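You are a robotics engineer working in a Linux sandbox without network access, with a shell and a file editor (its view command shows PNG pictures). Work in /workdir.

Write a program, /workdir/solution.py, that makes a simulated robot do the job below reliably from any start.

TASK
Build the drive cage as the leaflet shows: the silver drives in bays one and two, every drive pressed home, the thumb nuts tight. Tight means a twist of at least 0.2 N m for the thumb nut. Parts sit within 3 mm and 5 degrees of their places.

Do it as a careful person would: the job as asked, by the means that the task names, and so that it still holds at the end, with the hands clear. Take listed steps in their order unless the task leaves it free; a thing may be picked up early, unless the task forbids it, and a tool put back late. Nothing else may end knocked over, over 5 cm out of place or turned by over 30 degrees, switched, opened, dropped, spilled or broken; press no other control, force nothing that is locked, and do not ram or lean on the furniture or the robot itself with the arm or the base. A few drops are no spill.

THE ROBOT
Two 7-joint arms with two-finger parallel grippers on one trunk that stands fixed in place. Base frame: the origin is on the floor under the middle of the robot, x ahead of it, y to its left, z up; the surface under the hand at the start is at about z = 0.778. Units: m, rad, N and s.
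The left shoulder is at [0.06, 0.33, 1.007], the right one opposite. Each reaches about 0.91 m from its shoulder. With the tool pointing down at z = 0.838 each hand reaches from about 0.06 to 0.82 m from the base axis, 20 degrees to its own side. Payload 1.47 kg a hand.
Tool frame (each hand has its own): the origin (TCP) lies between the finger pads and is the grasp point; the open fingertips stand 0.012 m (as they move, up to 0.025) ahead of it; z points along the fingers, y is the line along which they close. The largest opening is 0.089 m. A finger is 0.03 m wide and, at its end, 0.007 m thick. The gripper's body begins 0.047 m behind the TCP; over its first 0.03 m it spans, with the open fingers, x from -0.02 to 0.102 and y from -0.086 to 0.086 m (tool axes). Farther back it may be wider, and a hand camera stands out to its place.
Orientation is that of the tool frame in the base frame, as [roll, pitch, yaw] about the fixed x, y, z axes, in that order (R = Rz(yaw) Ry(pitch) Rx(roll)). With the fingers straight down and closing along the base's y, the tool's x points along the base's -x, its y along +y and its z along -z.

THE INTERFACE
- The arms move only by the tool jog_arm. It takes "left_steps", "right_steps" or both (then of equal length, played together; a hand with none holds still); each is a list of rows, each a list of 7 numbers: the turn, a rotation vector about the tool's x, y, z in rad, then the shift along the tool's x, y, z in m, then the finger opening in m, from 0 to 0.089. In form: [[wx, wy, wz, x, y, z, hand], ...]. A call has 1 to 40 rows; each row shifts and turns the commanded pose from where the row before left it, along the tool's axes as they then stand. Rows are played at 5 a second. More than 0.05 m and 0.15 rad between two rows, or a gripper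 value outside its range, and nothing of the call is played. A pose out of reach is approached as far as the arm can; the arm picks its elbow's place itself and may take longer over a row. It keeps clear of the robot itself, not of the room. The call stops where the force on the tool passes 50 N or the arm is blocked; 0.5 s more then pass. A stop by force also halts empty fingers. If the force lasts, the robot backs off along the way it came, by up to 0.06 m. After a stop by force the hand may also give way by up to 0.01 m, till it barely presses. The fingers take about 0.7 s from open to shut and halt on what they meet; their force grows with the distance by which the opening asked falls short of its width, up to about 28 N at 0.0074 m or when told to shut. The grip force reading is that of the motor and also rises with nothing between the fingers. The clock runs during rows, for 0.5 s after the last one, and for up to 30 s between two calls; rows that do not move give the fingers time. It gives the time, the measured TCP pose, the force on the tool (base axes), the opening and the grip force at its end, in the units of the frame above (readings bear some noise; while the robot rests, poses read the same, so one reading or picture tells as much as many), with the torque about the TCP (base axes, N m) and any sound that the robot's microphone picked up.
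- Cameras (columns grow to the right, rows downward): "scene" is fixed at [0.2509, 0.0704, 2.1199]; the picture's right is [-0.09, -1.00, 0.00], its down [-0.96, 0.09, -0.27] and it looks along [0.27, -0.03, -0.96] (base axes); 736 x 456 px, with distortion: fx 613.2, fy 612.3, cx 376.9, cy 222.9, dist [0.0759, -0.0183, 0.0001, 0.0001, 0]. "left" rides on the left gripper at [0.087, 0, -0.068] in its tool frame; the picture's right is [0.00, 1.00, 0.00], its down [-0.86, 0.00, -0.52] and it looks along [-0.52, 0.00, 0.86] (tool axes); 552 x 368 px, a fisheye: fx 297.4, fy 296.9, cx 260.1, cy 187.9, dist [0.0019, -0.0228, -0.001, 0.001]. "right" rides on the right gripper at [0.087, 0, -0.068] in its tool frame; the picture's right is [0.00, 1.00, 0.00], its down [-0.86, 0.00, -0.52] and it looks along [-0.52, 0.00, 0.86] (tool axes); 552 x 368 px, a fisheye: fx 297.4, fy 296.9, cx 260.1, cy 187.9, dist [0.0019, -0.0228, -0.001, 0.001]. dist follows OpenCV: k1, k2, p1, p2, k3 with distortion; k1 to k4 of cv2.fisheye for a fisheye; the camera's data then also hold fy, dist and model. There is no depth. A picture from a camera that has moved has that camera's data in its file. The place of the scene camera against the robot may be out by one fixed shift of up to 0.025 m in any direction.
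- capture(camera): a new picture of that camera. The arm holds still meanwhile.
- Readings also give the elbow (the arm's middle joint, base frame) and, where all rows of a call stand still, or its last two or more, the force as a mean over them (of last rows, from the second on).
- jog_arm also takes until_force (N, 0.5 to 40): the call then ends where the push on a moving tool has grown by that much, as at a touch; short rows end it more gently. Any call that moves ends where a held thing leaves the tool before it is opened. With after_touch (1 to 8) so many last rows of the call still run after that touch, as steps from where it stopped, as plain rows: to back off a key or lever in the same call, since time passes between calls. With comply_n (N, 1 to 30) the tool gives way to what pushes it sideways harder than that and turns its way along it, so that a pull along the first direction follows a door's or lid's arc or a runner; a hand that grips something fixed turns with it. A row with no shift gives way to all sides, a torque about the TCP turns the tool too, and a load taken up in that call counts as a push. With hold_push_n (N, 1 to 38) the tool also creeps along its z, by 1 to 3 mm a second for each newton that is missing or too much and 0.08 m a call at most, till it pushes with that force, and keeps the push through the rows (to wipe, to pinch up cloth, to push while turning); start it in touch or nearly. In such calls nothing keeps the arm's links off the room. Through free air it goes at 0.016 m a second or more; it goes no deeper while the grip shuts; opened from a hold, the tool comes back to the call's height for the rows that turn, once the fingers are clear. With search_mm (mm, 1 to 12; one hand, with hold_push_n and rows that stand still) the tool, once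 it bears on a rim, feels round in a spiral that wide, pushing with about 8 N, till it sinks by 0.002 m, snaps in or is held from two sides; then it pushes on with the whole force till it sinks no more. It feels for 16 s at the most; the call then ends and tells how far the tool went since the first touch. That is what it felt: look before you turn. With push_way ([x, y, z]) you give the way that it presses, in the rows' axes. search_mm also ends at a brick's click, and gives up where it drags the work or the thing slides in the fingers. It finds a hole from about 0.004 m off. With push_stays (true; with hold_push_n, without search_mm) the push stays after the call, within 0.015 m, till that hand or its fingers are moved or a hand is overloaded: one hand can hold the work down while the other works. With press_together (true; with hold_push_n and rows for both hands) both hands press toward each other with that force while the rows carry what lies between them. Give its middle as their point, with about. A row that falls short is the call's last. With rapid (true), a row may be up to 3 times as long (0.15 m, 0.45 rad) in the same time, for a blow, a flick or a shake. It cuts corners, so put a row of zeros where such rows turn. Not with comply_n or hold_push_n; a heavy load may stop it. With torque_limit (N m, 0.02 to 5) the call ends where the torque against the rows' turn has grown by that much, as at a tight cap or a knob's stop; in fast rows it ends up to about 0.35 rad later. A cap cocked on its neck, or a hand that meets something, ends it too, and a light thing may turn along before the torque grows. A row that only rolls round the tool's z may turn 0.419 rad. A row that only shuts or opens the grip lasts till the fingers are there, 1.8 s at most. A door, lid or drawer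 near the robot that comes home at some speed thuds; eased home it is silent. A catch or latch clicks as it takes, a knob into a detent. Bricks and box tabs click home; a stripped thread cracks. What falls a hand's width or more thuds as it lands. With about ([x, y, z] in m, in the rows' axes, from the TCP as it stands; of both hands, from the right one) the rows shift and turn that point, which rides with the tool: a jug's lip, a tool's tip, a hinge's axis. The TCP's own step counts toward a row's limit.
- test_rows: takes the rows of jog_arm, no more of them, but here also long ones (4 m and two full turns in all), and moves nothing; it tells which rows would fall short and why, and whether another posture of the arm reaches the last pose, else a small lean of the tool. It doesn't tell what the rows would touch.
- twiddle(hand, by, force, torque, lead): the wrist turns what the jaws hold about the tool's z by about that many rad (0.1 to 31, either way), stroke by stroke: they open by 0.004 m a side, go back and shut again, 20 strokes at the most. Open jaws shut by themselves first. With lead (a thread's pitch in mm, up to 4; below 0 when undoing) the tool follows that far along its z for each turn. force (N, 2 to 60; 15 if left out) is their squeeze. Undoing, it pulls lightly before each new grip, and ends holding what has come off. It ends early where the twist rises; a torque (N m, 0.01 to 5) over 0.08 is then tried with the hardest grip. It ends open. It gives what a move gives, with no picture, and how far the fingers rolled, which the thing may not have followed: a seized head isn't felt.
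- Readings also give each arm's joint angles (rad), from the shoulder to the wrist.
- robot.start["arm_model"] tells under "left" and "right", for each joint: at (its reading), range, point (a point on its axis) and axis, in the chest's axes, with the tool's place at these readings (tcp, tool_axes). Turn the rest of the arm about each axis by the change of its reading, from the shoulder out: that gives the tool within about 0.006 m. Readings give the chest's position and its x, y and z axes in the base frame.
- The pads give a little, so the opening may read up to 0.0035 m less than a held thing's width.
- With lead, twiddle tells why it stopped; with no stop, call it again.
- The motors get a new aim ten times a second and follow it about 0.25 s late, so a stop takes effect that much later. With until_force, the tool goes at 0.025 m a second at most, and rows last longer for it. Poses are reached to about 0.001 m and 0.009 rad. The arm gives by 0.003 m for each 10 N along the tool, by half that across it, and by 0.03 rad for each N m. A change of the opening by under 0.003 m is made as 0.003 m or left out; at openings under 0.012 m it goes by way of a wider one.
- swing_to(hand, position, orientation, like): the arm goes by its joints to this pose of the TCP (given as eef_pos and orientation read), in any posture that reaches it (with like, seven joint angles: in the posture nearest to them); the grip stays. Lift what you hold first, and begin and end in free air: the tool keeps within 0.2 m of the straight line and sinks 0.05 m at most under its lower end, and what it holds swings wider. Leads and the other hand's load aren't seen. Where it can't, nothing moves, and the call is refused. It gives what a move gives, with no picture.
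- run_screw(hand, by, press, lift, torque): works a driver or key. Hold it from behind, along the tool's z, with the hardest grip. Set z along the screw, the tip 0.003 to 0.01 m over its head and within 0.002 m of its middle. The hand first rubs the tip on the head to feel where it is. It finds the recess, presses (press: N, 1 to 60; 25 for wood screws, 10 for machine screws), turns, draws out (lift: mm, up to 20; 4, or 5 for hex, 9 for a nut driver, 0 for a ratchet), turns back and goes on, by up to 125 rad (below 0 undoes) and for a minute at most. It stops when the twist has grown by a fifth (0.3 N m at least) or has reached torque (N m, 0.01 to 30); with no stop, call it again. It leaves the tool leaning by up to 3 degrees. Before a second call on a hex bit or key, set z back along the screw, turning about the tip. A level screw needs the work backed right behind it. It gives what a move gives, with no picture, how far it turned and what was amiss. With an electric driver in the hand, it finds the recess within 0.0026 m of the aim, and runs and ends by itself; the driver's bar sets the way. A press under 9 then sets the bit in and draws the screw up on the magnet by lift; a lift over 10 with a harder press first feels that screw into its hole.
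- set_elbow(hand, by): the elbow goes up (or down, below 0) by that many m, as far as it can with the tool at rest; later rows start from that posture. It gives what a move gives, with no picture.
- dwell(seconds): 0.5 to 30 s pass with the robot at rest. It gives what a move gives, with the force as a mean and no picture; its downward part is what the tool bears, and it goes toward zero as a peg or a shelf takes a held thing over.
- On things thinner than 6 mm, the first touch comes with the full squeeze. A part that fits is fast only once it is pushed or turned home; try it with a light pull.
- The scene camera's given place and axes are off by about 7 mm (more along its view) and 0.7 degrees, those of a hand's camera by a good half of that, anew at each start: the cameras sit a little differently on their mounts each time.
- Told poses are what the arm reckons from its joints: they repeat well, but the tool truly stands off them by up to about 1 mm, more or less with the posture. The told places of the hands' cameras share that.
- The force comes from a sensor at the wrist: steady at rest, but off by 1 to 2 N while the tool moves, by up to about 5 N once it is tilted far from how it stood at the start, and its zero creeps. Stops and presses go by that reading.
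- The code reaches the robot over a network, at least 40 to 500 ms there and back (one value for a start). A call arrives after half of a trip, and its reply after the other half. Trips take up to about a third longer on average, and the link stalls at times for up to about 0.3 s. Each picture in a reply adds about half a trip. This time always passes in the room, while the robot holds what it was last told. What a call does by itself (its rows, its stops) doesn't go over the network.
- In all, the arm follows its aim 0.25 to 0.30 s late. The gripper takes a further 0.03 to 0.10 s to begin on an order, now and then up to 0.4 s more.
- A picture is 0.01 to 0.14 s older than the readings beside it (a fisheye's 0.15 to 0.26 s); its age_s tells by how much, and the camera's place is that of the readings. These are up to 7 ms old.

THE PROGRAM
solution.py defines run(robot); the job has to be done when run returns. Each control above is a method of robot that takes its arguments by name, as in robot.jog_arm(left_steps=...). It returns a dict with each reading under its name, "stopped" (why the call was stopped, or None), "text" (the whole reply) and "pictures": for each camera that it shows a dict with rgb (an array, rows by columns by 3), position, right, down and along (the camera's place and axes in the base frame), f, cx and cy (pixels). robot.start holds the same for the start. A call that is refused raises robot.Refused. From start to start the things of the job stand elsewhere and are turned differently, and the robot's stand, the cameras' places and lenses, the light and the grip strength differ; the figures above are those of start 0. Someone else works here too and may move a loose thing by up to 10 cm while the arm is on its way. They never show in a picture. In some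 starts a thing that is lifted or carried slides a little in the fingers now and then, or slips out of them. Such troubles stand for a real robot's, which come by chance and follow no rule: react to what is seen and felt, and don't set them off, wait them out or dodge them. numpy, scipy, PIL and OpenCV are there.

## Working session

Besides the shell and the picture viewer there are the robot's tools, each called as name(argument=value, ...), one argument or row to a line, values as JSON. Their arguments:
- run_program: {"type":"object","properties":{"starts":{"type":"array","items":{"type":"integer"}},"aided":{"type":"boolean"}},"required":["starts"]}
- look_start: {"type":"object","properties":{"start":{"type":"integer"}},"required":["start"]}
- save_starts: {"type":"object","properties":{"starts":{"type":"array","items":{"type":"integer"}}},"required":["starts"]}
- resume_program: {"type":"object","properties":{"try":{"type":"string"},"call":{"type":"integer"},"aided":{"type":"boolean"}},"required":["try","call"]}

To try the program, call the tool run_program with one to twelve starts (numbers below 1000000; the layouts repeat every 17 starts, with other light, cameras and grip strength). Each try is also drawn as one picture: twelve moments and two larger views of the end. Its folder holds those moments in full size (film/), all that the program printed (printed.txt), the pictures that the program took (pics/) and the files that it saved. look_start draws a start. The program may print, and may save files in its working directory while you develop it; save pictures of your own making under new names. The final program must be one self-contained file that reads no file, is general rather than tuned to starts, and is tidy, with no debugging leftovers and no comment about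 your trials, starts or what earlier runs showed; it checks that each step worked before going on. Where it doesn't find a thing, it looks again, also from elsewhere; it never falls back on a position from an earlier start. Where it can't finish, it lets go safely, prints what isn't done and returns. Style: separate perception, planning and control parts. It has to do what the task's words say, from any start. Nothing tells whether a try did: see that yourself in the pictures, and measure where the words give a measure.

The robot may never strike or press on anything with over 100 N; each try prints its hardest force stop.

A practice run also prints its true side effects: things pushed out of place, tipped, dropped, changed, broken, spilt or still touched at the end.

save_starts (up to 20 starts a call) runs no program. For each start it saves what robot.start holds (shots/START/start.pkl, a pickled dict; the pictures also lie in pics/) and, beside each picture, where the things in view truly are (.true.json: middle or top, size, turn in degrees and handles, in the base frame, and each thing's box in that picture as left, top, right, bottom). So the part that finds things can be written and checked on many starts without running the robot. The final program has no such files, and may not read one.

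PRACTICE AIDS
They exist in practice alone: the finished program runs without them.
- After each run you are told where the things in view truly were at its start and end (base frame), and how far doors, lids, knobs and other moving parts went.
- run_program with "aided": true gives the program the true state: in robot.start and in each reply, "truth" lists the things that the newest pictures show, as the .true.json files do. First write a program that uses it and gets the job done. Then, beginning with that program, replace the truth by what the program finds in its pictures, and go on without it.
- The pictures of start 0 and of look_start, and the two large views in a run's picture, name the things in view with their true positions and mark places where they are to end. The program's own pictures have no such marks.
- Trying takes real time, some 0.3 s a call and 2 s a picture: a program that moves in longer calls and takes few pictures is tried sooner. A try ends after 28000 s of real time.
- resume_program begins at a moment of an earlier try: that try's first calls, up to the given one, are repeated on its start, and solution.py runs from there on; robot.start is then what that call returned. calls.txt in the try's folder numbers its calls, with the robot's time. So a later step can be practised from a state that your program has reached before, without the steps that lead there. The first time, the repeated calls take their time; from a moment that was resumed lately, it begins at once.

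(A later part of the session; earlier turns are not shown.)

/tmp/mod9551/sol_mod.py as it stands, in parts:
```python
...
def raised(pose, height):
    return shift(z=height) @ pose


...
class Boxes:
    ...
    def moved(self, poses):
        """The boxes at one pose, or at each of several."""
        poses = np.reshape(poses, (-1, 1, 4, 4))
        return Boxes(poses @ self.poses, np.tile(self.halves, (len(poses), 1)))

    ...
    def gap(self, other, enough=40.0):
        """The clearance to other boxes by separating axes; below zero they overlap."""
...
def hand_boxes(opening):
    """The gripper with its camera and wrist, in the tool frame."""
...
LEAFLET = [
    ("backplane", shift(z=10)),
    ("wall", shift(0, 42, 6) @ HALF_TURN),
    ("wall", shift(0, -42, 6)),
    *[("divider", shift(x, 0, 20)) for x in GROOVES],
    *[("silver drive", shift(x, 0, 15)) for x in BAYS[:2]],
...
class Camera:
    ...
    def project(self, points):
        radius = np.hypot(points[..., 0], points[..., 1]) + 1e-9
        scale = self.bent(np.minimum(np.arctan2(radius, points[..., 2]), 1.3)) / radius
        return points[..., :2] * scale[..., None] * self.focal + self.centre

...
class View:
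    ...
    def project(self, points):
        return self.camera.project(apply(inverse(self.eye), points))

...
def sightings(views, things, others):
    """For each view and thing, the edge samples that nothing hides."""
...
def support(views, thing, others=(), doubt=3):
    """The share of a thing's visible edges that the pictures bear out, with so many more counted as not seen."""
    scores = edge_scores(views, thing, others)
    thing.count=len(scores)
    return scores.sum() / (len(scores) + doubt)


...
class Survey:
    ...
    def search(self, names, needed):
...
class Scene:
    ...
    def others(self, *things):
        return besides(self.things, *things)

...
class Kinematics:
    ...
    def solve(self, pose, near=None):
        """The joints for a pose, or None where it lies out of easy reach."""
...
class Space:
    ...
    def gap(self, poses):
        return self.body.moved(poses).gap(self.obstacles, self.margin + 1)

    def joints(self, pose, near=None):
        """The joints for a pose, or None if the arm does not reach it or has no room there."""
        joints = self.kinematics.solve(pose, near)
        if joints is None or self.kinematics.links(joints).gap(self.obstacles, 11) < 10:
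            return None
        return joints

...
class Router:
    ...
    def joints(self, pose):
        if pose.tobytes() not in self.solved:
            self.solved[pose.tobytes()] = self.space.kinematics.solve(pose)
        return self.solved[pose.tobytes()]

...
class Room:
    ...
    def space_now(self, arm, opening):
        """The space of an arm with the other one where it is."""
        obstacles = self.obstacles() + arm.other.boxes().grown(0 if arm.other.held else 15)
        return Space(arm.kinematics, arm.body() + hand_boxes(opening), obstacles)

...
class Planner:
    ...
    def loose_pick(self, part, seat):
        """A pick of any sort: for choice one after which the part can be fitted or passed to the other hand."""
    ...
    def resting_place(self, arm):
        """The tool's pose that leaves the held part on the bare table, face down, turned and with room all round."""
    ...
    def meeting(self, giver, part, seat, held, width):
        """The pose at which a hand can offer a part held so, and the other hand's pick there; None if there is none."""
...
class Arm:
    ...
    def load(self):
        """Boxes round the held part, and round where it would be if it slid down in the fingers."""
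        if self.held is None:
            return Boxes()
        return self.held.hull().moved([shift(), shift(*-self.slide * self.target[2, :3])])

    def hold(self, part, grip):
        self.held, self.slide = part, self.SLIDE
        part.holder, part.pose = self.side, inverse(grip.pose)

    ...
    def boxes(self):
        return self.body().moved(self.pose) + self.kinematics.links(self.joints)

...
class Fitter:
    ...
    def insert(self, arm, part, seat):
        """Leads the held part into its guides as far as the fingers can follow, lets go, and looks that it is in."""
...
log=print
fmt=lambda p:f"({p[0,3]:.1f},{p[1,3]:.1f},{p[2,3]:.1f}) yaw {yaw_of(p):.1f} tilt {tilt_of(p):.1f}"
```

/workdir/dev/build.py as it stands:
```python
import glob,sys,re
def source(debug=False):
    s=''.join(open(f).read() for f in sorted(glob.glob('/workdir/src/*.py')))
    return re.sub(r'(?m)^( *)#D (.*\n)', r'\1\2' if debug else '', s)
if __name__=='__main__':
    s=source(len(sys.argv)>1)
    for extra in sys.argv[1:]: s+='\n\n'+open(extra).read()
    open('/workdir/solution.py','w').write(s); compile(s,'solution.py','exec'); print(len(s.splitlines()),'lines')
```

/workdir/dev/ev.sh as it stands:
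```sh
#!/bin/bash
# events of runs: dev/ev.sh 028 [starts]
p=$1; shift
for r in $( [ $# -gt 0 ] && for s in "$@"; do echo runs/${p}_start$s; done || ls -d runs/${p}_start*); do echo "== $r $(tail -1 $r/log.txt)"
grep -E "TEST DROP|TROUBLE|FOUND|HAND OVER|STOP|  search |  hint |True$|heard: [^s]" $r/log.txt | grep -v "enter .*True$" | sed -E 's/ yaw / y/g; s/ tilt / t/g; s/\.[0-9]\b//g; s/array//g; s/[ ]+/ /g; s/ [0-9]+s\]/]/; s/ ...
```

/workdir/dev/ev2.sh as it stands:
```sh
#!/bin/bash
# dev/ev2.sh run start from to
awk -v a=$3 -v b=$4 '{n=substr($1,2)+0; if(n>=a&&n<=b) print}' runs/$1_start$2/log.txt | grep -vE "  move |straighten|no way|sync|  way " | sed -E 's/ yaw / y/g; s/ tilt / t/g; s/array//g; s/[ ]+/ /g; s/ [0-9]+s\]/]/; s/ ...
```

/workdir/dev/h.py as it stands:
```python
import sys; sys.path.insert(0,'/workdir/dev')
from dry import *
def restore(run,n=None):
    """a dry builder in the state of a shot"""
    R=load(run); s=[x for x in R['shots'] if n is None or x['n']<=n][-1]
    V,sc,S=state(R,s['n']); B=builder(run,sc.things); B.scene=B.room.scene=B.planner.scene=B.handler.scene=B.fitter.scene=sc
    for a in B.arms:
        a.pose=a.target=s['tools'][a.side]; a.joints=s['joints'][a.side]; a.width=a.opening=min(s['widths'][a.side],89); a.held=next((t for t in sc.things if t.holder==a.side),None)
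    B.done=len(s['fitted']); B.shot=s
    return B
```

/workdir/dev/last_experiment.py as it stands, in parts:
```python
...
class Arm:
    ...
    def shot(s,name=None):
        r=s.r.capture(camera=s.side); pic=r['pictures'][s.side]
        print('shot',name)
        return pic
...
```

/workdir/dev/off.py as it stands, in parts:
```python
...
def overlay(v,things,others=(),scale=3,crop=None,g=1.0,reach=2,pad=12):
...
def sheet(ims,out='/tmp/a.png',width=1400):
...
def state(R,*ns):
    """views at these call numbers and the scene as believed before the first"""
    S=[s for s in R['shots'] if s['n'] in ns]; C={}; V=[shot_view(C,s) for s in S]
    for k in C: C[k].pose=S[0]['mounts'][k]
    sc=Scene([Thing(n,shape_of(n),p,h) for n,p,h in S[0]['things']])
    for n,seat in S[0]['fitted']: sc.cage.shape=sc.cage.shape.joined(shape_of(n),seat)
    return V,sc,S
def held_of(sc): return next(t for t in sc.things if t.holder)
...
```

```bash
cd /workdir && dev/ev.sh 041 107 121 105; cat dev/rec.py
```

```text
== runs/041_start107 [838 2266s] real 1829 cpu 159
[45] SITE (446,100,0) y170 t0 -> (360,135,0) y-90 t0 True
[53] TEST DROP floor 4 21 (422,108,27) y-175 t1
[54] TROUBLE the floor was let fall as a test
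[86] hint floor (446,101,28) y171 t21 0.07
[86] search 36 (417,121,0) y-175 t0 0.65
[86] FOUND floor (417,121,0) y-175 t0 ( ([417, 121, 65. ]),  (([417., 122., 65.]), -175, 0))
[86] SITE (417,121,0) y-175 t0 -> (360,135,0) y-90 t0 True
[119] TEST DROP backplane 3 49 (695,98,62) y-91 t1
[120] TROUBLE the backplane was let fall as a test
[153] hint backplane (692,96,10) y88 t0 0.34
[153] search 216 (670,94,29) y88 t93 0.17
[153] search 2256 (702,95,10) y-91 t0 0.56
[153] FOUND backplane (702,95,10) y-91 t0 ( ([702, 95, 15]),  (([702., 96., 15.]), -92, 0))
[189] TEST DROP wall 7 28 (630,-75,51) y-67 t0
[190] TROUBLE the wall was let fall as a test
[231] hint wall (403,126,124) y-87 t178 0.23
[231] search 216 (576,-21,72) y-92 t89 0.09
[231] search 2256 (577,-80,5) y-90 t66 0.56
[231] FOUND wall (577,-80,5) y-90 t66 ( ([627, -80, 27]),  (([627., -80., 28.]), -90, 67))
[231] PART wall right (616,-14,51) y0 t156 12 24.599999999999994 True
[237] at [0 0 0] True
[240] HAND OVER (252,-118,189) y63 t127 (310,-74,158) y0 t127
[291] TEST DROP wall 26 54 (387,-44,51) y-122 t2
[292] TROUBLE the wall was let fall as a test
[329] hint wall (690,-100,8) y79 t10 0.15
[329] search 216 (476,-99,6) y56 t89 0.20
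[329] search 2256 (387,-35,4) y-123 t69 0.58
[329] FOUND wall (387,-35,4) y-123 t68 ( ([430. , -63, 24]),  (([430., -63., 25.]), -123, 69))
[329] PART wall right (386,-113,49) y-33 t158 12 24.599999999999994 True
[338] HAND OVER (366,-118,108) y90 t135 (300,-74,111) y0 t135
[352] TROUBLE the wall is not where it was
[352] HAND OVER (366,-118,108) y90 t135 (300,-74,111) y0 t135
[371] TROUBLE the wall is not where it was
[383] TROUBLE the wall had to be put down
[449] STOP stopped in row 2 (right hand): the arm was blocked (forearm on something outside); the commanded pose is now t
[449] TROUBLE the right arm was stopped on its way
[518] hint wall (334,-78,6) y90 t89 0.55
[518] FOUND wall (334,-78,6) y90 t90 ( ([279. , -79, 6]),  (([279., -79., 6.]), 90, 90))
[518] PART wall left (279,-145,33) y-179 t180 12 24.599999999999994 True
[530] at [ 0 -0. -0] True
[533] HAND OVER (370,-143,84) y-80 t127 (309,-177,112) y0 t127
[574] TEST DROP divider 15 19 (453,185,136) y92 t0
[575] heard: thud
[575] TROUBLE the divider was let fall as a test
[633] hint divider (365,184,22) y91 t1 0.16
[633] search 216 (458,183,1) y117 t89 0.67
[633] FOUND divider (458,183,1) y-84 t90 ( ([460, 143, 1]),  (([460., 144., 1.]), 93, 90))
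[633] PART divider left (472,143,17) y2 t180 80 89 True
[640] at [ 0 -0 4. ] True
[649] TROUBLE the divider had to be put down
[731] STOP stopped in row 1 (right hand): the arm was blocked (forearm on something outside); the commanded pose is now t
[731] TROUBLE the right arm was stopped on its way
[813] hint divider (241,-83,1) y-117 t90 0.70
[813] FOUND divider (241,-83,1) y-3 t90 ( ([281, -81, 1]),  (([281., -81., 1.]), 3, 90))
[813] PART divider right (281,-81,17) y-177 t180 76 88 True
[816] at [-0 0 3. ] True
[819] HAND OVER (305,-111,99) y-116 t127 (315,-68,116) y-0 t127
[821] TROUBLE the left hand finds no free way
[821] HAND OVER (305,-111,99) y-116 t127 (315,-68,116) y-0 t127
[822] TROUBLE the left hand finds no free way
[823] TROUBLE there is no room to put the divider down
== runs/041_start121 [1677 4418s] real 4300 cpu 819
[45] SITE (547,37,0) y-90 t0 -> (330,135,0) y-90 t0 True
[155] TEST DROP divider 15 18 (351,185,137) y90 t0
[156] TROUBLE the divider was let fall as a test
[232] hint divider (332,187,44) y-89 t4 0.20
[232] search 216 (177,285,36) y0 t88 0.16
[232] search 2256 (174,347,37) y0 t89 0.17
[232] search 4608 (330,185,137) y90 t0 0.00
[232] search 8820 (330,185,137) y90 t0 0.00
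[290] hint divider (332,185,44) y88 t2 0.19
[290] search 216 (431,269,0) y179 t4 0.15
[290] search 2256 (181,290,-0) y-0 t37 0.12
[290] search 4608 (430,238,2) y0 t4 0.14
[290] search 8820 (430,238,2) y0 t4 0.14
[331] hint divider (340,184,35) y-82 t2 0.27
[331] search 216 (574,-174,34) y-1 t86 0.17
[331] search 2256 (357,-596,0) y102 t37 0.15
[331] search 4608 (330,185,137) y90 t0 0.00
[331] search 8820 (330,185,137) y90 t0 0.00
[392] hint divider (335,185,43) y-89 t6 0.21
[392] search 216 (174,267,34) y175 t86 0.16
[392] search 2256 (177,299,9) y173 t14 0.15
[392] search 4608 (290,186,82) y89 t90 0.23
[392] search 8820 (179,310,-0) y-179 t0 0.19
[458] hint divider (290,185,83) y90 t91 0.21
[458] search 216 (179,311,-0) y-0 t0 0.15
[458] search 2256 (174,338,37) y0 t90 0.15
[458] search 4608 (290,185,82) y90 t90 0.21
[458] search 7560 (428,245,2) y-0 t8 0.11
[458] TROUBLE the divider is not to be seen
[524] hint divider (335,185,44) y-90 t6 0.20
[524] search 216 (178,315,-1) y0 t1 0.19
[524] search 2256 (178,322,-1) y173 t7 0.19
[524] search 4608 (169,288,36) y-7 t90 0.19
[524] search 8820 (176,348,39) y176 t93 0.22
[548] TROUBLE jog_arm was refused: row 1 steps farther than a row can; nothing moved
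[610] hint divider (329,186,25) y-89 t1 0.21
[610] search 216 (179,505,39) y-0 t89 0.18
[610] search 2256 (179,505,39) y-0 t89 0.18
[610] search 4608 (177,348,38) y-4 t90 0.00
[610] search 0 (177,348,38) y-4 t90 0.00
[610] TROUBLE the right hand finds no free way
[669] hint divider (489,204,2) y89 t0 0.11
[669] search 216 (433,213,37) y-0 t91 0.15
[669] search 2256 (180,270,37) y0 t89 0.14
[669] search 4608 (330,187,25) y-89 t2 0.00
[669] search 8820 (330,187,25) y-89 t2 0.00
[739] hint divider (490,203,3) y88 t0 0.10
[739] search 216 (434,236,-1) y-0 t1 0.14
[739] search 2256 (434,218,36) y-0 t90 0.14
[739] search 4608 (358,195,117) y-95 t89 0.67
[739] FOUND divider (358,195,117) y84 t89 ( ([331. , 166, 117]),  (([331., 167., 117.]), 59, 90))
[739] PART divider left (349,185,133) y46 t179 76 88 True
[754] at [-0. 0 5] True
[757] HAND OVER (550,30,93) y90 t155 (550,-39,108) y-0 t115
[977] TEST DROP silver drive 6 33 (515,386,55) y-90 t0
[978] TROUBLE the silver drive was let fall as a test
[1031] hint silver drive (340,179,17) y106 t22 0.44
[1031] search 216 (428,244,4) y-129 t89 0.09
[1031] search 2256 (395,540,33) y95 t89 0.10
[1031] search 4608 (335,154,217) y-128 t173 0.26
[1031] search 3780 (510,373,55) y-90 t0 0.00
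[1031] FOUND silver drive (338,179,18) y-68 t23 ( ([334, 160, 63]),  (([331., 175., 65.]), -90, 0))
[1031] PART silver drive left (334,133,132) y22 t160 14 26 True
[1046] TROUBLE the silver drive is not where it was
[1127] hint silver drive (337,177,16) y106 t24 0.26
[1127] search 216 (162,303,101) y171 t178 0.14
[1127] search 2256 (420,224,40) y-0 t89 0.18
[1127] search 4608 (338,179,18) y-68 t23 0.00
[1127] search 8820 (338,179,18) y-68 t23 0.00
[1195] hint silver drive (337,176,16) y105 t23 0.25
[1195] search 216 (157,307,99) y153 t179 0.10
[1195] search 2256 (410,201,32) y-1 t88 0.11
[1195] search 4608 (332,136,107) y-73 t156 0.00
[1195] search 7560 (332,136,107) y-73 t156 0.00
[1242] hint silver drive (321,148,20) y-85 t8 0.26
[1242] search 216 (778,-14,39) y-9 t92 0.51
[1275] hint silver drive (789,86,38) y-8 t89 0.57
[1275] FOUND silver drive (785,86,38) y-8 t89 ( ([777, 37, 38]),  (([606., 387., 56.]), -90, 115))
[1275] TROUBLE the silver drive seems to lie where neither hand can take it
[1319] hint silver drive (790,85,38) y171 t89 0.41
[1319] search 216 (685,-52,31) y4 t87 0.12
[1319] search 2256 (785,21,79) y171 t135 0.40
[1319] search 4608 (785,86,38) y-8 t89 0.00
[1319] search 1260 (576,55,24) y-175 t97 0.22
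[1319] FOUND silver drive (793,84,38) y171 t89 ( ([785, 35, 39]),  (([606., 387., 56.]), -90, 115))
[1319] TROUBLE the silver drive seems to lie where neither hand can take it
[1358] hint silver drive (798,85,39) y171 t89 0.59
[1358] FOUND silver drive (799,85,39) y171 t89 ( ([791, 35, 39]),  (([606., 387., 56.]), -90, 115))
[1358] TROUBLE the silver drive seems to lie where neither hand can take it
[1405] hint silver drive (776,-12,38) y171 t90 0.59
[1405] FOUND silver drive (788,86,38) y171 t89 ( ([780, 37, 38]),  (([606., 387., 56.]), -90, 115))
[1405] TROUBLE the silver drive seems to lie where neither hand can take it
[1459] hint silver drive (778,-13,38) y171 t90 0.46
[1459] search 216 (680,184,35) y107 t87 0.10
[1459] search 2256 (760,-24,28) y-8 t89 0.50
[1459] FOUND silver drive (788,86,38) y171 t89 ( ([780, 37, 38]),  (([606., 387., 56.]), -90, 115))
[1459] TROUBLE the silver drive seems to lie where neither hand can take it
[1496] hint silver drive (778,87,39) y-8 t89 0.56
[1496] FOUND silver drive (778,87,39) y-8 t89 ( ([771, 38, 40]),  (([606., 387., 56.]), -90, 115))
[1496] TROUBLE the silver drive seems to lie where neither hand can take it
[1542] hint silver drive (778,87,39) y-8 t89 0.56
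[1542] FOUND silver drive (778,87,39) y-8 t89 ( ([771, 38, 40]),  (([606., 387., 56.]), -90, 115))
[1542] TROUBLE the silver drive seems to lie where neither hand can take it
[1583] hint silver drive (778,87,39) y-8 t89 0.59
[1583] FOUND silver drive (778,87,39) y-8 t89 ( ([771, 38, 40]),  (([606., 387., 56.]), -90, 115))
[1583] TROUBLE the silver drive seems to lie where neither hand can take it
[1622] hint silver drive (778,87,39) y-9 t89 0.55
[1622] FOUND silver drive (778,87,39) y-9 t89 ( ([771, 38, 40. ]),  (([606., 387., 56.]), -90, 115))
[1622] TROUBLE the silver drive seems to lie where neither hand can take it
[1668] hint silver drive (778,87,40) y-8 t89 0.52
[1668] FOUND silver drive (778,87,40) y-8 t90 ( ([771, 38, 40]),  (([606., 387., 56.]), -90, 115))
[1668] TROUBLE the silver drive seems to lie where neither hand can take it
== runs/041_start105 [1768 5333s] real 4964 cpu 936
[45] SITE (612,-55,0) y90 t0 -> (420,0,0) y-90 t0 True
[51] TEST DROP floor 28 45 (386,6,27) y-150 t0
[52] TROUBLE the floor was let fall as a test
[87] hint floor (612,-55,-0) y90 t0 0.04
[87] search 36 (394,8,0) y-157 t0 0.68
[87] FOUND floor (394,8,0) y-157 t0 ( ([394. , 8, 65. ]),  (([394., 9., 65.]), -158, 0))
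[87] SITE (394,8,0) y-157 t0 -> (420,0,0) y-90 t0 True
[109] STOP stopped in row 6 (right hand): the held thing left the tool; the commanded pose is now the measured one
[109] TROUBLE the backplane slipped out of the right hand
[144] hint backplane (755,-40,9) y-89 t0 0.58
[144] FOUND backplane (755,-40,9) y-89 t0 ( ([755, -40, 14]),  (([755., -40., 15.]), -90, 0))
[189] TEST DROP wall 38 57 (570,-10,51) y82 t0
[191] TROUBLE the wall was let fall as a test
[232] hint wall (465,-0,20) y90 t0 0.11
[232] search 216 (570,-12,-0) y79 t0 0.50
[232] FOUND wall (570,-12,-0) y79 t0 ( ([570, -12, 55. ]),  (([571., -13., 55.]), 80, 0))
[429] TEST DROP divider 23 41 (306,71,48) y-88 t0
[430] TROUBLE the divider was let fall as a test
[515] hint divider (423,-33,20) y91 t2 0.34
[515] search 216 (308,73,1) y97 t89 0.72
[515] FOUND divider (308,73,1) y87 t90 ( ([309, 33. , 1]),  (([309., 33., 1.]), 52, 90))
[515] PART divider left (309,33,17) y-178 t180 80 89 True
[530] at [ 0 -0 4] True
[540] TROUBLE the divider had to be put down
[552] TROUBLE jog_arm was refused: row 1 steps farther than a row can; nothing moved
[653] hint divider (260,199,1) y-56 t89 0.72
[653] FOUND divider (260,199,1) y-132 t90 ( ([300, 200, 1]),  (([300., 200., 1.]), 1, 90))
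[653] PART divider left (300,200,18) y-178 t180 76 88 True
[658] at [-0 -0 6] True
[661] HAND OVER (600,-37,102) y90 t135 (600,-81,121) y-0 t135
[758] TEST DROP black drive 3 32 (665,59,52) y-89 t0
[759] TROUBLE the black drive was let fall as a test
[798] hint black drive (429,-2,119) y91 t173 0.25
[798] search 216 (677,70,-0) y-92 t0 0.60
[798] FOUND black drive (677,70,-0) y-92 t0 ( ([677, 70. , 50. ]),  (([678., 70., 50.]), -92, 0))
[857] TEST DROP black drive 20 29 (534,65,137) y-88 t0
[858] heard: thud
[858] TROUBLE the black drive was let fall as a test
[908] hint black drive (425,-55,19) y-91 t11 0.30
[908] search 216 (528,-46,7) y-23 t90 0.60
[908] FOUND black drive (528,-46,7) y-91 t90 ( ([533, 2, 7]),  (([533., 3., 7.]), 88, 90))
[908] PART black drive left (539,60,25) y-95 t150 70 82 True
[913] at [-0 -0 3] True
[921] TROUBLE the black drive had to be put down
[964] hint black drive (437,251,6) y-130 t89 0.67
[964] FOUND black drive (360,187,7) y-134 t90 ( ([399, 219, 7]),  (([399., 219., 7.]), 45, 90))
[973] HAND OVER (600,-41,98) y90 t135 (600,-88,128) y-0 t135
[1012] TROUBLE the black drive does not sit at its height
[1054] hint black drive (426,-38,118) y-87 t175 0.43
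[1054] search 216 (278,-22,36) y179 t91 0.22
[1054] search 2256 (280,-22,39) y178 t92 0.22
[1054] search 4608 (425,-41,16) y-88 t0 0.00
[1054] search 7560 (425,-41,16) y-88 t0 0.00
[1054] FOUND black drive (426,-38,118) y-87 t175 ( ([426, -42, 68]),  (([426., -40., 70.]), -88, 179))
[1054] PART black drive right (426,-36,142) y2 t175 14 26 True
[1058] at [0 0 0] True
[1061] STOP stopped in row 7 (right hand): the held thing left the tool; the commanded pose is now the measured one
[1061] TROUBLE the black drive slipped out of the right hand
[1104] hint black drive (426,-56,15) y-87 t8 0.30
[1104] search 216 (245,-87,6) y11 t90 0.22
[1104] search 2256 (512,61,37) y0 t90 0.14
[1104] search 4608 (427,-38,151) y-88 t175 0.00
[1104] search 7560 (427,-38,151) y-88 t175 0.00
[1151] hint black drive (425,-42,114) y92 t173 0.28
[1151] search 216 (271,-159,33) y-179 t89 0.21
[1151] search 2256 (269,-31,34) y-179 t90 0.21
[1151] search 4608 (425,-42,114) y92 t172 0.00
[1151] search 7560 (425,-42,114) y92 t172 0.00
[1195] hint black drive (425,-38,117) y92 t166 0.38
[1195] search 216 (666,-174,36) y5 t92 0.19
[1195] search 2256 (566,497,32) y90 t89 0.21
[1195] search 4608 (763,18,16) y171 t89 0.24
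[1195] search 7560 (651,489,44) y87 t97 0.20
[1241] hint black drive (425,-38,118) y91 t167 0.39
[1241] search 216 (273,-144,32) y-179 t89 0.19
[1241] search 2256 (271,-113,90) y-0 t147 0.10
[1241] search 4608 (425,-38,117) y91 t166 0.00
[1241] search 7560 (425,-38,117) y91 t166 0.00
[1286] hint black drive (425,-38,118) y91 t168 0.40
[1286] search 216 (272,-154,32) y-179 t89 0.21
[1286] search 2256 (272,-154,32) y-179 t89 0.21
[1286] search 4608 (425,-38,118) y91 t168 0.00
[1286] search 7560 (425,-38,118) y91 t168 0.00
[1286] FOUND black drive (425,-38,118) y91 t168 ( ([425, -48, 69]),  (([425., -40., 70.]), -88, 178))
[1286] TROUBLE the black drive seems to lie where neither hand can take it
[1337] hint black drive (425,-38,118) y91 t168 0.39
[1337] search 216 (274,-87,35) y-180 t90 0.25
[1337] search 2256 (266,148,30) y175 t92 0.11
[1337] search 4608 (425,-38,118) y91 t168 0.00
[1337] search 7560 (425,-38,118) y91 t168 0.00
[1391] hint black drive (425,-38,118) y91 t169 0.38
[1391] search 216 (274,-112,34) y-180 t90 0.22
[1391] search 2256 (272,-87,35) y179 t91 0.22
[1391] search 4608 (425,-38,118) y91 t168 0.00
[1391] search 7560 (425,-38,118) y91 t168 0.00
[1391] FOUND black drive (425,-38,118) y91 t169 ( ([425, -47, 69]),  (([425., -40., 70.]), -88, 178))
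[1391] TROUBLE the black drive seems to lie where neither hand can take it
[1437] hint black drive (425,-38,118) y91 t169 0.40
[1437] search 216 (275,-93,35) y180 t90 0.24
[1437] search 2256 (278,-144,24) y0 t90 0.15
[1437] search 4608 (425,-38,118) y91 t169 0.00
[1437] search 7560 (425,-38,118) y91 t169 0.00
[1437] FOUND black drive (425,-38,118) y91 t169 ( ([425, -48. , 69]),  (([425., -40., 70.]), -88, 178))
[1437] TROUBLE the black drive seems to lie where neither hand can take it
[1490] hint black drive (425,-38,118) y91 t169 0.42
[1490] search 216 (259,-170,4) y129 t88 0.08
[1490] search 2256 (271,-110,29) y-0 t92 0.15
[1490] search 4608 (425,-38,118) y91 t169 0.00
[1490] search 7560 (425,-38,118) y91 t169 0.00
[1490] FOUND black drive (425,-38,118) y91 t169 ( ([425, -47, 69]),  (([425., -40., 70.]), -88, 178))
[1490] TROUBLE the black drive seems to lie where neither hand can take it
[1535] hint black drive (425,-38,118) y-88 t170 0.40
[1535] search 216 (271,-100,34) y179 t89 0.23
[1535] search 2256 (268,-223,27) y172 t89 0.10
[1535] search 4608 (425,-38,118) y91 t169 0.00
[1535] search 7560 (279,-243,27) y173 t89 0.07
[1575] hint black drive (425,-38,118) y91 t170 0.39
[1575] search 216 (274,51,35) y179 t90 0.19
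[1575] search 2256 (282,-129,30) y172 t91 0.07
[1575] search 4608 (425,-38,118) y91 t170 0.00
[1575] search 7560 (425,-38,118) y91 t170 0.00
[1575] FOUND black drive (425,-38,118) y91 t170 ( ([425, -46, 69]),  (([425., -40., 70.]), -88, 178))
[1575] TROUBLE the black drive seems to lie where neither hand can take it
[1625] hint black drive (425,-38,118) y-88 t171 0.42
[1625] search 216 (275,-153,34) y179 t89 0.23
[1625] search 2256 (272,-147,25) y174 t88 0.10
[1625] search 4608 (425,-38,118) y91 t170 0.00
[1625] search 7560 (425,-38,118) y91 t170 0.00
[1625] FOUND black drive (425,-38,118) y92 t171 ( ([425, -45, 69]),  (([425., -40., 70.]), -88, 178))
[1625] TROUBLE the black drive seems to lie where neither hand can take it
[1669] hint black drive (425,-38,118) y-88 t171 0.42
[1669] search 216 (273,-21,34) y-179 t89 0.22
[1669] search 2256 (281,-144,34) y178 t92 0.14
[1669] search 4608 (425,-38,118) y92 t171 0.00
[1669] search 7560 (425,-38,118) y92 t171 0.00
[1669] FOUND black drive (425,-38,118) y91 t171 ( ([425, -45, 69]),  (([425., -40., 70.]), -88, 178))
[1669] TROUBLE the black drive seems to lie where neither hand can take it
[1718] hint black drive (425,-38,118) y-87 t171 0.39
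[1718] search 216 (274,60,34) y179 t89 0.25
[1718] search 2256 (282,-112,25) y167 t91 0.10
[1718] search 4608 (425,-38,118) y91 t171 0.00
[1718] search 7560 (276,-122,31) y171 t91 0.08
[1764] hint black drive (425,-38,118) y-88 t171 0.40
[1764] search 216 (274,-151,34) y-179 t89 0.22
[1764] search 2256 (267,-145,32) y173 t89 0.07
[1764] search 4608 (425,-38,118) y92 t171 0.00
[1764] search 7560 (425,-38,118) y92 t171 0.00
[1764] FOUND black drive (425,-38,118) y92 t171 ( ([425, -45, 69]),  (([425., -40., 70.]), -88, 178))
[1764] TROUBLE the black drive seems to lie where neither hand can take it
import pickle as _pickle, time as _time, os as _os
np.set_printoptions(precision=1,suppress=True,linewidth=200)
LOG=open('log.txt','w'); REC={'shots':[]}; NCALL=[0]; NOW=[0]; T0=_time.time(); BUILDER=[]
def log(*a): print(f'[{NCALL[0]} {NOW[0]:.0f}s]',*[np.array2string(x,precision=2) if isinstance(x,np.ndarray) and np.abs(x).max()<1 and len(x)==2 else x for x in a],file=LOG,flush=True)
def fmt(p): return f'({p[0,3]:.1f},{p[1,3]:.1f},{p[2,3]:.1f}) yaw {yaw_of(p):.1f} tilt {tilt_of(p):.1f}'
_call=Rig.call
def call(self,name,**a):
    NCALL[0]+=1
    r=_call(self,name,**a); NOW[0]=r.get('t',NOW[0]); self.reply=r
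    for l in r['text'].splitlines():
        if 'heard' in l: log('    ',l[:80])
    if r.get('stopped') and 'as much as was asked' not in r['stopped']: log('     STOP',r['stopped'][:110])
    if name=='capture':
        B=BUILDER[-1] if BUILDER else None
        REC['shots'].append(dict(n=NCALL[0],side=a['camera'],tools={k:m.pose for k,m in self.arms.items()},widths={k:m.width for k,m in self.arms.items()},joints={k:m.joints for k,m in self.arms.items()},mounts={k:m.camera and m.camera.pose for k,m in self.arms.items()},truth=r.get('truth'),
            things=B and B.room.scene and [(t.name,t.pose,t.holder) for t in B.room.scene.things],fitted=B and B.room.scene and list(getattr(B.room.scene,'fitted',[]))))
        _pickle.dump(REC,open('rec.pkl','wb'))
    return r
Rig.call=call
def truth_near(thing):
    key={'floor':'floor','wall':'wall','silver drive':'flash','black drive':'disk','nut':'nut'}.get(thing.name,thing.name)
    m=apply(thing.pose,thing.shape.middle()); T=[(np.array(t['centre'])*1e3-778*Z,t['yaw'],t['tilt']) for s in REC['shots'][-12:] for t in s['truth'] or [] if key in t['name']]
    return 'middle',m,'truth',min(T,key=lambda t:np.linalg.norm(t[0]-m),default=None)
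def note_locate(thing,hints,count):
    REC.setdefault('locates',[]).append(dict(index=BUILDER[-1].room.scene.things.index(thing),hints=hints,ns=[s['n'] for s in REC['shots'][len(REC['shots'])-count:]])); _pickle.dump(REC,open('rec.pkl','wb'))
_init=Builder.__init__
def init(self,robot): _init(self,robot); BUILDER.append(self)
Builder.__init__=init
_run=run
def run(robot):
    log('env',_os.cpu_count(),_os.environ.get('OMP_NUM_THREADS'),_os.environ.get('OPENBLAS_NUM_THREADS'))
    try: _run(robot)
    except Exception:
        import traceback; log(traceback.format_exc()); print('EXC',traceback.format_exc().splitlines()[-1])
    log('real %.0f cpu %.0f'%(_time.time()-T0,_time.process_time()))
```

```bash
cd /workdir && awk '{n=substr($1,2)+0; if((n>=430&&n<=452)||(n>=720&&n<=733)) print}' runs/041_start107/log.txt | sed -E 's/ yaw / y/g; s/ tilt / t/g; s/[ ]+/ /g' | cut -c1-190; grep -E "survey" runs/041_start107/log.txt | head -4; sed -n '445,450p;728,732p' runs/041_start107/calls.txt | cut -c1-300
```

```text
[431 1258s] straighten right [ 0.1 -1.6 -0. 2.9 0.5 1.6 -2.8]
[433 1261s] move right (165.4,-192.2,230.1) y177.9 t149.5 76 rows 19.5s err 0.4 [ 0.3 -1.6 -0.1 3. 0.4 1.6 -2.8]
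[434 1261s] straighten right [ 0.3 -1.6 -0.1 3. 0.4 1.6 -2.8]
[435 1261s] elbow right 4.0 [ 0.3 -1.6 -0.1 3. 0.4 1.6 -2.8]
[437 1264s] straighten right [ 0.3 -1.6 -0. 3. 0.4 1.6 -2.8]
[438 1264s] elbow right 3.8 [ 0.3 -1.6 -0. 3. 0.4 1.6 -2.8]
[440 1266s] straighten right [ 0.2 -1.6 -0. 2.9 0.4 1.6 -2.8]
[442 1269s] straighten right [ 0.1 -1.6 -0. 2.9 0.5 1.7 -2.7]
[443 1270s] elbow right 1.5 [ 0.2 -1.6 -0. 2.9 0.5 1.7 -2.7]
[446 1274s] straighten right [ 0.2 -1.6 -0.1 2.9 0.4 1.6 -2.2]
[447 1274s] elbow right 4.0 [ 0.2 -1.6 -0.1 2.9 0.4 1.6 -2.2]
[449 1277s] STOP stopped in row 2 (right hand): the arm was blocked (forearm on something outside); the commanded pose is now t
[449 1277s] TROUBLE the right arm was stopped on its way
[451 1279s] straighten right [ 0.3 -1.6 -0.1 2.9 0.4 1.6 -2.2]
[452 1279s] elbow right 4.3 [ 0.3 -1.6 -0.1 2.9 0.4 1.6 -2.2]
[720 2009s] elbow right 5.5 [-0.3 -1.7 -0.1 2.9 0.8 1.8 -2.1]
[722 2011s] straighten right [-0.2 -1.7 -0.1 2.9 0.7 1.8 -2.1]
[723 2011s] elbow right 5.2 [-0.2 -1.7 -0.1 2.9 0.7 1.8 -2.1]
[725 2014s] straighten right [-0.2 -1.7 -0.1 2.9 0.7 1.8 -2.2]
[726 2014s] elbow right 5.0 [-0.2 -1.7 -0.1 2.9 0.7 1.8 -2.2]
[728 2016s] straighten right [-0.2 -1.7 -0.1 2.9 0.7 1.8 -2.2]
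[729 2016s] elbow right 5.0 [-0.2 -1.7 -0.1 2.9 0.7 1.8 -2.2]
[731 2019s] STOP stopped in row 1 (right hand): the arm was blocked (forearm on something outside); the commanded pose is now t
[731 2019s] TROUBLE the right arm was stopped on its way
[733 2021s] straighten right [ 0.2 -1.8 -0.1 2.9 0.5 1.5 -1.9]
[45 101s] survey wall rack (680.0,-94.6,-0.0) yaw 90.2 tilt 0.0 0.39
[45 101s] survey divider rack (541.8,344.9,0.0) yaw 89.8 tilt 0.0 0.46
[45 101s] survey drive rack (666.6,344.3,0.0) yaw 90.0 tilt 0.0 0.42
[45 101s] survey floor (446.0,99.6,-0.0) yaw 171.2 tilt 0.0 0.50
445 1275.0 s set_elbow
446 1277.0 s jog_arm
447 1277.9 s jog_arm
448 1278.8 s jog_arm
449 1279.9 s set_elbow
450 1281.0 s jog_arm
728 2029.5 s jog_arm
729 2030.8 s swing_to
730 2031.7 s set_elbow
731 2032.8 s jog_arm
732 2034.0 s swing_to
```

```bash
cd /workdir && dev/ev2.sh 041 107 336 384; echo; awk '{n=substr($1,2)+0; if(n>=812) print}' runs/041_start107/log.txt | sed -E 's/ yaw / y/g; s/ tilt / t/g; s/[ ]+/ /g' | cut -c1-170 | head -50
```

```text
[337] grip wall 12.8 [-0.3 0. 2.1]
[338] HAND OVER (366.0,-118.9,108.9) y90.0 t135.0 (300.0,-74.8,111.4) y0.0 t135.0
[352] confirm wall 0.19 [-0.2 -0.2 0.5 -0.1 0. 0.2]
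[352] TROUBLE the wall is not where it was
[352] HAND OVER (366.0,-118.9,108.9) y90.0 t135.0 (300.0,-74.8,111.4) y0.0 t135.0
[371] confirm wall 0.20 [-0.2 -0.3 0.6 -0.2 0.1 0.2]
[371] TROUBLE the wall is not where it was
[383] TROUBLE the wall had to be put down

[812 2206s] move right (313.6,-129.7,157.2) y143.5 t141.3 22 rows 2.3s err 0.5 [ 0.5 -0.3 -0.2 2.5 0.6 1.3 -2.4]
[813 2206s] LOCATE divider (241.9,-83.9,1.2) y-103.6 t90.0 14
[813 2206s] confirm floor 0.46 [ 0.9 -0.4 -0.2 -0.2 0.1 0.1]
[813 2206s] hint divider (241.6,-83.5,1.9) y-117.5 t90.1 0.70
[813 2206s] way divider (241.6,-83.5,1.9) y-116.0 t90.1 989.3
[813 2206s] way divider (321.3,-79.7,1.7) y-125.8 t89.8 685.2
[813 2206s] way divider (321.3,-79.7,1.7) y54.2 t89.8 685.2
[813 2206s] way divider (241.6,-83.5,1.9) y64.0 t90.1 989.3
[813 2206s] FOUND divider (241.6,-83.5,1.5) y-3.5 t90.0 ('middle', array([281.5, -81.6, 1.5]), 'truth', (array([281., -81., 1.]), 3.0, 90))
[813 2206s] PART divider right (281.5,-81.6,17.4) y-177.3 t180.0 76.0 88.0 True
[814 2214s] move right (281.5,-81.6,57.4) y-177.3 t180.0 13 rows 3.3s err 0.4 [ 0.7 -0.2 0.2 2.7 0.1 0.7 -2.4]
[815 2214s] confirm divider 0.69 [ 0.4 0.5 0.3 0.1 0.1 -0. ]
[816 2219s] at [-0.2 0.1 3. ] True
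[818 2221s] grip divider 76.5 [-0.9 -0.4 3.3]
[819 2222s] HAND OVER (305.6,-111.2,99.7) y-116.6 t127.8 (315.6,-68.9,116.9) y-0.0 t127.8
[821 2237s] sync right 1.7 0.2
[821 2237s] move right (305.6,-111.2,99.7) y-116.6 t127.8 59 rows 9.7s err 1.7 [ 0.2 -0.1 -0. 2.6 1. 1.2 1.3]
[821 2237s] no way left (333.4,-33.8,146.1) y0.1 t127.9
[821 2237s] TROUBLE the left hand finds no free way
[821 2237s] HAND OVER (305.6,-111.2,99.7) y-116.6 t127.8 (315.6,-68.9,116.9) y-0.0 t127.8
[822 2239s] move right (305.6,-111.2,99.7) y-116.6 t127.8 2 rows 1.7s err 0.6 [ 0.2 -0.1 -0. 2.6 1. 1.2 1.3]
[822 2239s] no way left (333.3,-33.8,147.2) y0.1 t127.9
[822 2239s] TROUBLE the left hand finds no free way
[823 2240s] TROUBLE there is no room to put the divider down
[824 2241s] TROUBLE there is no room to put the divider down
[825 2242s] TROUBLE there is no room to put the divider down
[826 2243s] TROUBLE there is no room to put the divider down
[827 2244s] TROUBLE there is no room to put the divider down
[828 2245s] TROUBLE there is no room to put the divider down
[829 2246s] TROUBLE there is no room to put the divider down
[829 2246s] GAVE UP Traceback (most recent call last):
[836 2260s] straighten right [ 0.1 -0.7 -0.2 2.5 0.2 1.4 0.4]
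[838 2266s] move right (300.0,-380.0,290.0) y0.0 t180.0 32 rows 4.7s err 0.3 [-0.1 -0.8 -0.1 2.4 -0. 1.5 -0.1]
[838 2266s] real 1829 cpu 159
```

```bash
cd /workdir && cat > /tmp/js.py <<'E'
import re,glob,numpy as np,sys
J=[];P=[]
for f in sorted(glob.glob('runs/037_*/log.txt')+glob.glob('runs/041_*/log.txt')+glob.glob('runs/039_*/log.txt')):
    look=False
    for l in open(f):
        if 'TROUBLE' in l: look=True
        if 'FOUND' in l: look=False
        m=re.search(r'move (\w+) \((.*?)\).*\[([-\d\. ]+)\]\s*$',l)
        if m: J.append([float(x) for x in m.group(3).split()]+[look]); P.append((f[5:16],l.split(']')[0],m.group(1),m.group(2)))
J=np.array(J); np.set_printoptions(precision=2,suppress=True,linewidth=200)
for look in (0,1):
    K=J[J[:,7]==look]; print(look,len(K))
    for q in (0,0.2,1,5,50,95,99,99.8,100): print('  ',q,np.percentile(K[:,:7],q,axis=0))
for j,p in zip(J,P):
    if not j[7] and (j[1]<-1.1 or j[3]>2.85): print(p,j)
E
python3 /tmp/js.py | head -60; grep -hE "  elbow" runs/037_*/log.txt runs/041_*/log.txt | awk '{print $5}' | sort -n | uniq -c | tr '\n' ';'; python3 -c "
import pickle,numpy as np; s=pickle.load(open('shots/0/start.pkl','rb')); print(np.round(s['arm_model']['right']['range'],2))"
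```

```text
0 2293
   0 [-0.9 -1.4 -0.7  0.7 -2.5  0.3 -2.9]
   0.2 [-0.5  -0.9  -0.6   0.7  -1.5   0.4  -2.74]
   1 [-0.4  -0.8  -0.4   1.   -1.    0.4  -2.51]
   5 [-0.3 -0.8 -0.3  1.3 -0.4  0.7 -1.6]
   50 [0.3 0.1 0.1 2.  0.  1.1 0.3]
   95 [0.8 0.6 0.4 2.6 0.6 1.5 1.9]
   99 [1.11 0.9  0.5  2.7  1.1  1.8  2.5 ]
   99.8 [1.4  1.   0.64 2.8  1.4  1.9  2.8 ]
   100 [1.5 1.2 0.8 2.9 2.  2.3 2.9]
1 2159
   0 [-1.6 -1.6 -1.6  0.7 -2.9  0.1 -3. ]
   0.2 [-1.07 -1.2  -0.7   0.7  -2.44  0.3  -2.9 ]
   1 [-0.7 -0.9 -0.6  0.8 -1.5  0.5 -2.9]
   5 [-0.5 -0.8 -0.4  1.1 -0.5  0.6 -2.6]
   50 [ 0.3  0.1  0.   2.   0.   1.2 -0.5]
   95 [1.1 0.8 0.4 2.6 1.2 1.6 2.5]
   99 [1.4  1.   0.5  2.9  1.84 1.8  2.9 ]
   99.8 [1.77 1.1  0.7  2.9  2.17 2.   2.9 ]
   100 [3.1 1.2 0.7 3.  2.7 2.4 3.1]
('039_start9/', '[359 1099s', 'left', '280.0,160.0,70.9') [ 0.9 -0.5 -0.2  2.9 -0.2  0.8 -2.7  0. ]
('041_start10', '[537 1338s', 'left', '300.0,200.0,61.4') [ 0.5 -0.5 -0.   2.9  0.   0.7 -1.1  0. ]
('041_start10', '[656 1678s', 'left', '300.6,200.2,58.8') [ 0.6 -0.5 -0.2  2.9 -0.1  0.7 -2.5  0. ]
('041_start10', '[1025 2073s', 'left', '199.9,278.5,281.8') [-0.6 -1.4 -0.   2.7  0.5  1.9  1.6  0. ]
      1 1.3;      1 1.5;      2 1.6;      1 1.8;      1 1.9;      1 2.2;      4 2.3;      1 2.7;      2 3.4;      1 3.6;      1 3.8;      2 4.0;      2 4.3;      2 4.8;      2 5.0;      1 5.2;      3 5.5;      2 5.6;      1 5.7;      1 5.8;      1 6.0;      4 6.1;      1 6.2;      1 6.5;[[-3.05  3.05]
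 [-2.02  2.06]
 [-3.05  3.05]
 [-0.05  3.16]
 [-3.05  3.05]
 [-1.66  3.11]
 [-3.05  3.05]]
```

```bash
cd /workdir && cat dev/dry.py | head -60; cat > /tmp/t1.py <<'E'
import sys; sys.path.insert(0,'/workdir/dev')
from off import *
R=load('runs/041_start107')
ns=[s['n'] for s in R['shots'] if 345<=s['n']<=353]; print(ns)
V,sc,S=state(R,*ns[-2:]); th=held_of(sc)
print(support(V,th,sc.others(th)),th.count,[ (round(support([v],th,sc.others(th)),2),th.count) for v in V])
sheet([overlay(v,[th],sc.others(th),scale=1.3,crop='all') for v in V],width=1500)
E
python3 /tmp/t1.py
```

```text
"""kinematic dry run of the planning on saved surveys"""
import sys; sys.path.insert(0,'/workdir/dev')
from off import *
import sol_mod as M
M._time=time
_grasp,_press=Handler.grasp,Fitter.press
class Fake:
    class Refused(Exception): pass
    def __init__(s,n): s.start=start_of(n)
def builder(run,things=None):
    n=int(run.split('start')[1]); B=Builder(Fake(n)); C=cams(n); B.rows=0; B.stray=0; B.low=999; B.fold=0; B.swings=0; B.elbows=0; B.expect=0
    B.scene=B.room.scene=Scene(things or saved_things(run)); B.handler=Handler(B.motion); B.fitter=Fitter(B.handler); B.planner=B.handler.planner
    for a in B.arms:
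        a.camera=C[a.side]; a.pose=a.target=a.home; a.joints=a.kinematics.solve(a.home); a.width=a.opening=60
    def play(a,poses,opening=None,rest=0,**o):
        poses=list(poses); B.rows+=len(poses)+rest+2.5
        for p,q in zip([a.target]+poses,poses):
            d=apart(p,q); assert d[0]<50 and (d[1]<8.5 or d[0]<1e-6),d
        if opening is not None: a.opening=opening; a.width=max(opening,B.expect) if opening<B.expect else opening
        if poses:
            a.pose=a.target=poses[-1]; j=a.joints
            for p in poses:
                for _ in range(3):
                    sl,e=a.kinematics.slopes(j,p); j=j+np.linalg.lstsq(sl.T,e,rcond=1e-4)[0]
                B.stray=max(B.stray,a.kinematics.stray(j)); B.low=min(B.low,a.kinematics.links(j).corners()[...,1].min()-B.scene.named('wall rack')[0].pose[1,3]+425); B.fold=max(B.fold,j[3])
                lo=a.kinematics.links(j).corners()[...,1].min(1)-B.scene.named('wall rack')[0].pose[1,3]+425
                if lo.min()<15: M.log('NEAR WALL',fmt(p),j,lo)
            a.joints=j; assert (j>a.kinematics.limits[:,0]).all() and (j<a.kinematics.limits[:,1]).all(),j
    Arm.play=play; Arm.look=lambda a:type('V',(),dict(tools={m.side:m.pose for m in B.arms}))
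    Scene.confirm=Scene.confirm_for_grasp=Scene.measure_held=lambda *a:True
    def fis(s,v,part,seat): part.pose=s.cage.pose@seat; return 0
    Scene.find_in_guides=fis
    def tk(h,part,pick): B.expect=pick.grip.width; _grasp(h,part,pick); B.expect=25 if part.name=='nut' else B.expect
    Handler.grasp=tk
    def sw(a,p): a.joints=a.kinematics.solve(p); B.swings+=1; B.rows+=7
    def el(a): B.elbows+=1; j=a.kinematics.solve(a.target,a.joints); a.joints=a.joints if j is None else j
    Arm.swing=sw; Arm.raise_elbow=el
    pass; Rig.call=lambda *a,**k:0; Arm.roll=lambda *a,**k:True; Arm.twiddle=lambda *a,**k:True
    def pr(f,part,seat):
        try: _press(f,part,seat)
        except Lost: pass
    Fitter.press=pr; B.lookout.survey=lambda:B.scene; B.fit=B.fitter.fit
    return B
if __name__=='__main__':
    verbose=len(sys.argv)>2; S=pickle.load(open('dev/scenes.pkl','rb'))
    for n in eval(sys.argv[1]):
        if n not in S: continue
        L=[]; M.log=print if verbose else lambda *a:L.append(a)
        B=builder(f'start{n}',[Thing(a,shape_of(a),p) for a,p in S[n]]); t=time.time()
        try: B.build(); B.retire(); r='ok'
        except Exception as e:
            import traceback; r=str(e)+str([a for a in L if a[0]=='PART'][-1:])+traceback.format_exc().splitlines()[-4]
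        print(n,r,'stray %.1f wall %.0f fold %.2f swings %d elbows %d'%(B.stray,B.low,B.fold,B.swings,B.elbows),'%.0f s cpu'%(time.time()-t),'%.0f s robot'%(B.rows/5),[a[3][:14] for a in L if a[0]=='SITE'],''.join(a[2][0] for a in L if a[0]=='PART'),[a[1] for a in L if a[0]=='TROUBLE'][:3],flush=True)
[351, 352]
0.19309654340353063 296 [(np.float64(0.22), 109), (np.float64(0.17), 187)]
```

View /tmp/a.png

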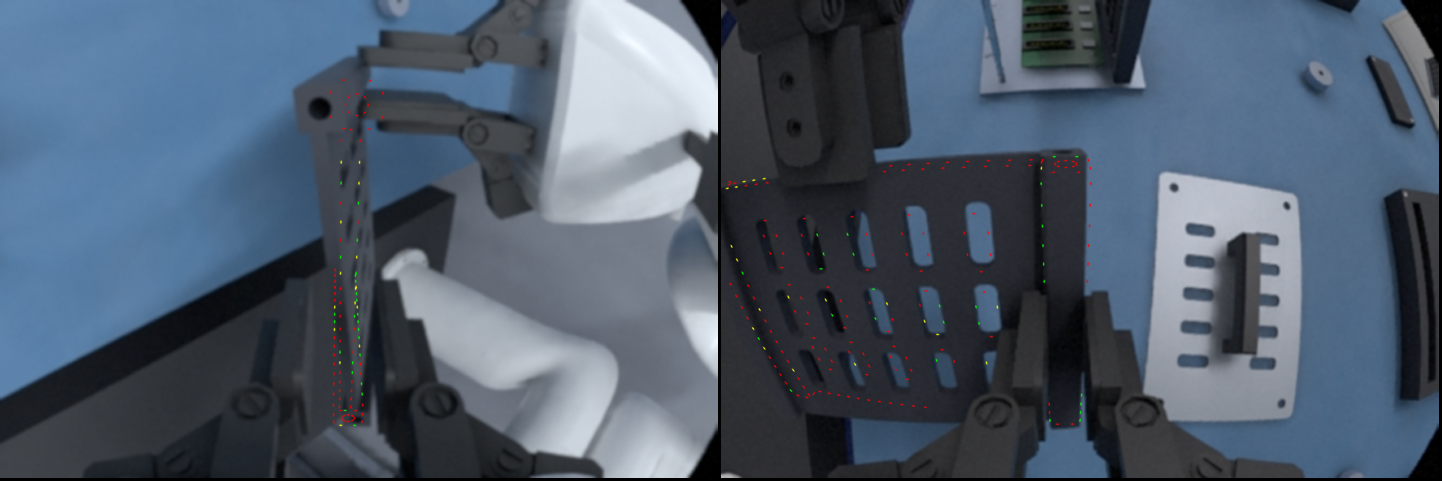

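```bash
cd /workdir && cat > /tmp/t2.py <<'E'
import sys; sys.path.insert(0,'/workdir/dev')
from h import *
B=restore('runs/041_start107',815)
L,Rr=B.arms; part=[t for t in B.scene.things if t.name=='divider' and t.pose[0,3]<300][0]
M.log=print
seat=LEAFLET[len(B.shot['fitted'])][1]
pick=B.planner.loose_pick(part,seat); print(pick.arm.side,fmt(pick.pose),pick.grip.width)
arm=pick.arm; arm.pose=arm.target=raised(pick.pose,20); arm.joints=arm.kinematics.solve(arm.pose); arm.width=arm.opening=76.5; arm.hold(part,pick.grip)
L.pose=L.target=L.home; L.joints=L.kinematics.solve(L.home); L.width=L.opening=89
offer,p2=B.planner.meeting(arm,part,seat,part.pose,arm.width); print(fmt(offer),fmt(p2.pose),fmt(p2.hover),p2.joints,p2.grip.opening)
arm.pose=arm.target=offer; arm.joints=arm.kinematics.solve(offer); print(arm.joints)
sp=B.room.space_now(L,p2.grip.opening); print('gap',sp.gap(p2.hover),sp.joints(p2.hover), hand_boxes(89).moved(p2.hover).gap(arm.boxes()),hand_boxes(15).moved(p2.hover).gap(arm.boxes()))
arm.slide=45
try: print(fmt(B.planner.resting_place(arm)))
except Exception as e: print(e)
arm.slide=14
try: print(fmt(B.planner.resting_place(arm)))
except Exception as e: print(e)
print(fmt(arm.pose@part.pose))
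E
python3 /tmp/t2.py
```

```text
right (281.5,-81.6,17.4) yaw -177.3 tilt 180.0 76.0
(305.6,-111.2,99.7) yaw -116.6 tilt 127.8 (315.6,-68.9,116.9) yaw -0.0 tilt 127.8 (333.2,-33.5,147.6) yaw -0.0 tilt 127.8 [ 0.68  0.08  0.    2.36  1.24  0.96 -0.  ] 14.9
[ 0.2  -0.13  0.    2.63  0.96  1.19  1.35]
gap -4.292014582281908 [ 0.57 -0.01  0.    2.36  1.13  1.06  0.05] 40.0 29.020837353660234
there is no room to put the divider down
there is no room to put the divider down
(285.9,-128.3,65.5) yaw 116.6 tilt 52.2
```

```bash
cd /workdir && cat > /tmp/t3.py <<'E'
import sys; sys.path.insert(0,'/workdir/dev')
from off import *
R=load('runs/041_start121')
for k,c in enumerate(R['locates']): print(k,c['ns'][-1],len(c['ns']),end=' | ')
c=[c for c in R['locates'] if c['ns'][-1]==1031][0]
V,sc,S=state(R,*c['ns']); th=sc.things[c['index']]
print([(t.name,fmt(t.pose)) for t in sc.things if 'drive' in t.name or t.name=='leaflet'])
def crop(v,p,r=60,s=2):
    q=v.project(np.array([p],float))[0]; x,y=np.clip(q,r,v.camera.size-r)
    return overlay(v,[],(),scale=s,crop=(x-r,y-r,x+r,y+r))
ims=[crop(v,(606,387,56),75,1.6) for v in V[:5]]
c=[c for c in R['locates'] if c['ns'][-1]==1583][0]
V2,sc2,S2=state(R,*c['ns']); th2=sc2.things[c['index']]
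ims+=[overlay(v,[th2],sc2.others(th2),scale=1.6,pad=35) for v in V2[:8] if sightings([v],[th2],sc2.others(th2))][:5]
sheet(ims,width=1300)
E
python3 /tmp/t3.py
```

```text
0 232 12 | 1 290 23 | 2 392 12 | 3 458 23 | 4 524 12 | 5 610 10 | 6 669 14 | 7 739 28 | 8 1031 10 | 9 1127 13 | 10 1195 27 | 11 1275 8 | 12 1319 9 | 13 1358 8 | 14 1405 8 | 15 1459 10 | 16 1496 8 | 17 1542 8 | 18 1583 9 | 19 1622 8 | 20 1668 10 | [('black drive', '(614.9,202.7,4.0) yaw -90.1 tilt 0.0'), ('black drive', '(615.0,294.8,4.0) yaw -89.7 tilt 0.0'), ('black drive', '(615.0,340.5,4.0) yaw -89.9 tilt 0.0'), ('silver drive', '(510.5,373.6,55.8) yaw -90.1 tilt 0.2'), ('drive rack', '(615.1,294.6,-0.0) yaw 90.0 tilt 0.0'), ('leaflet', '(757.0,138.0,0.0) yaw -98.6 tilt 0.0')]
```

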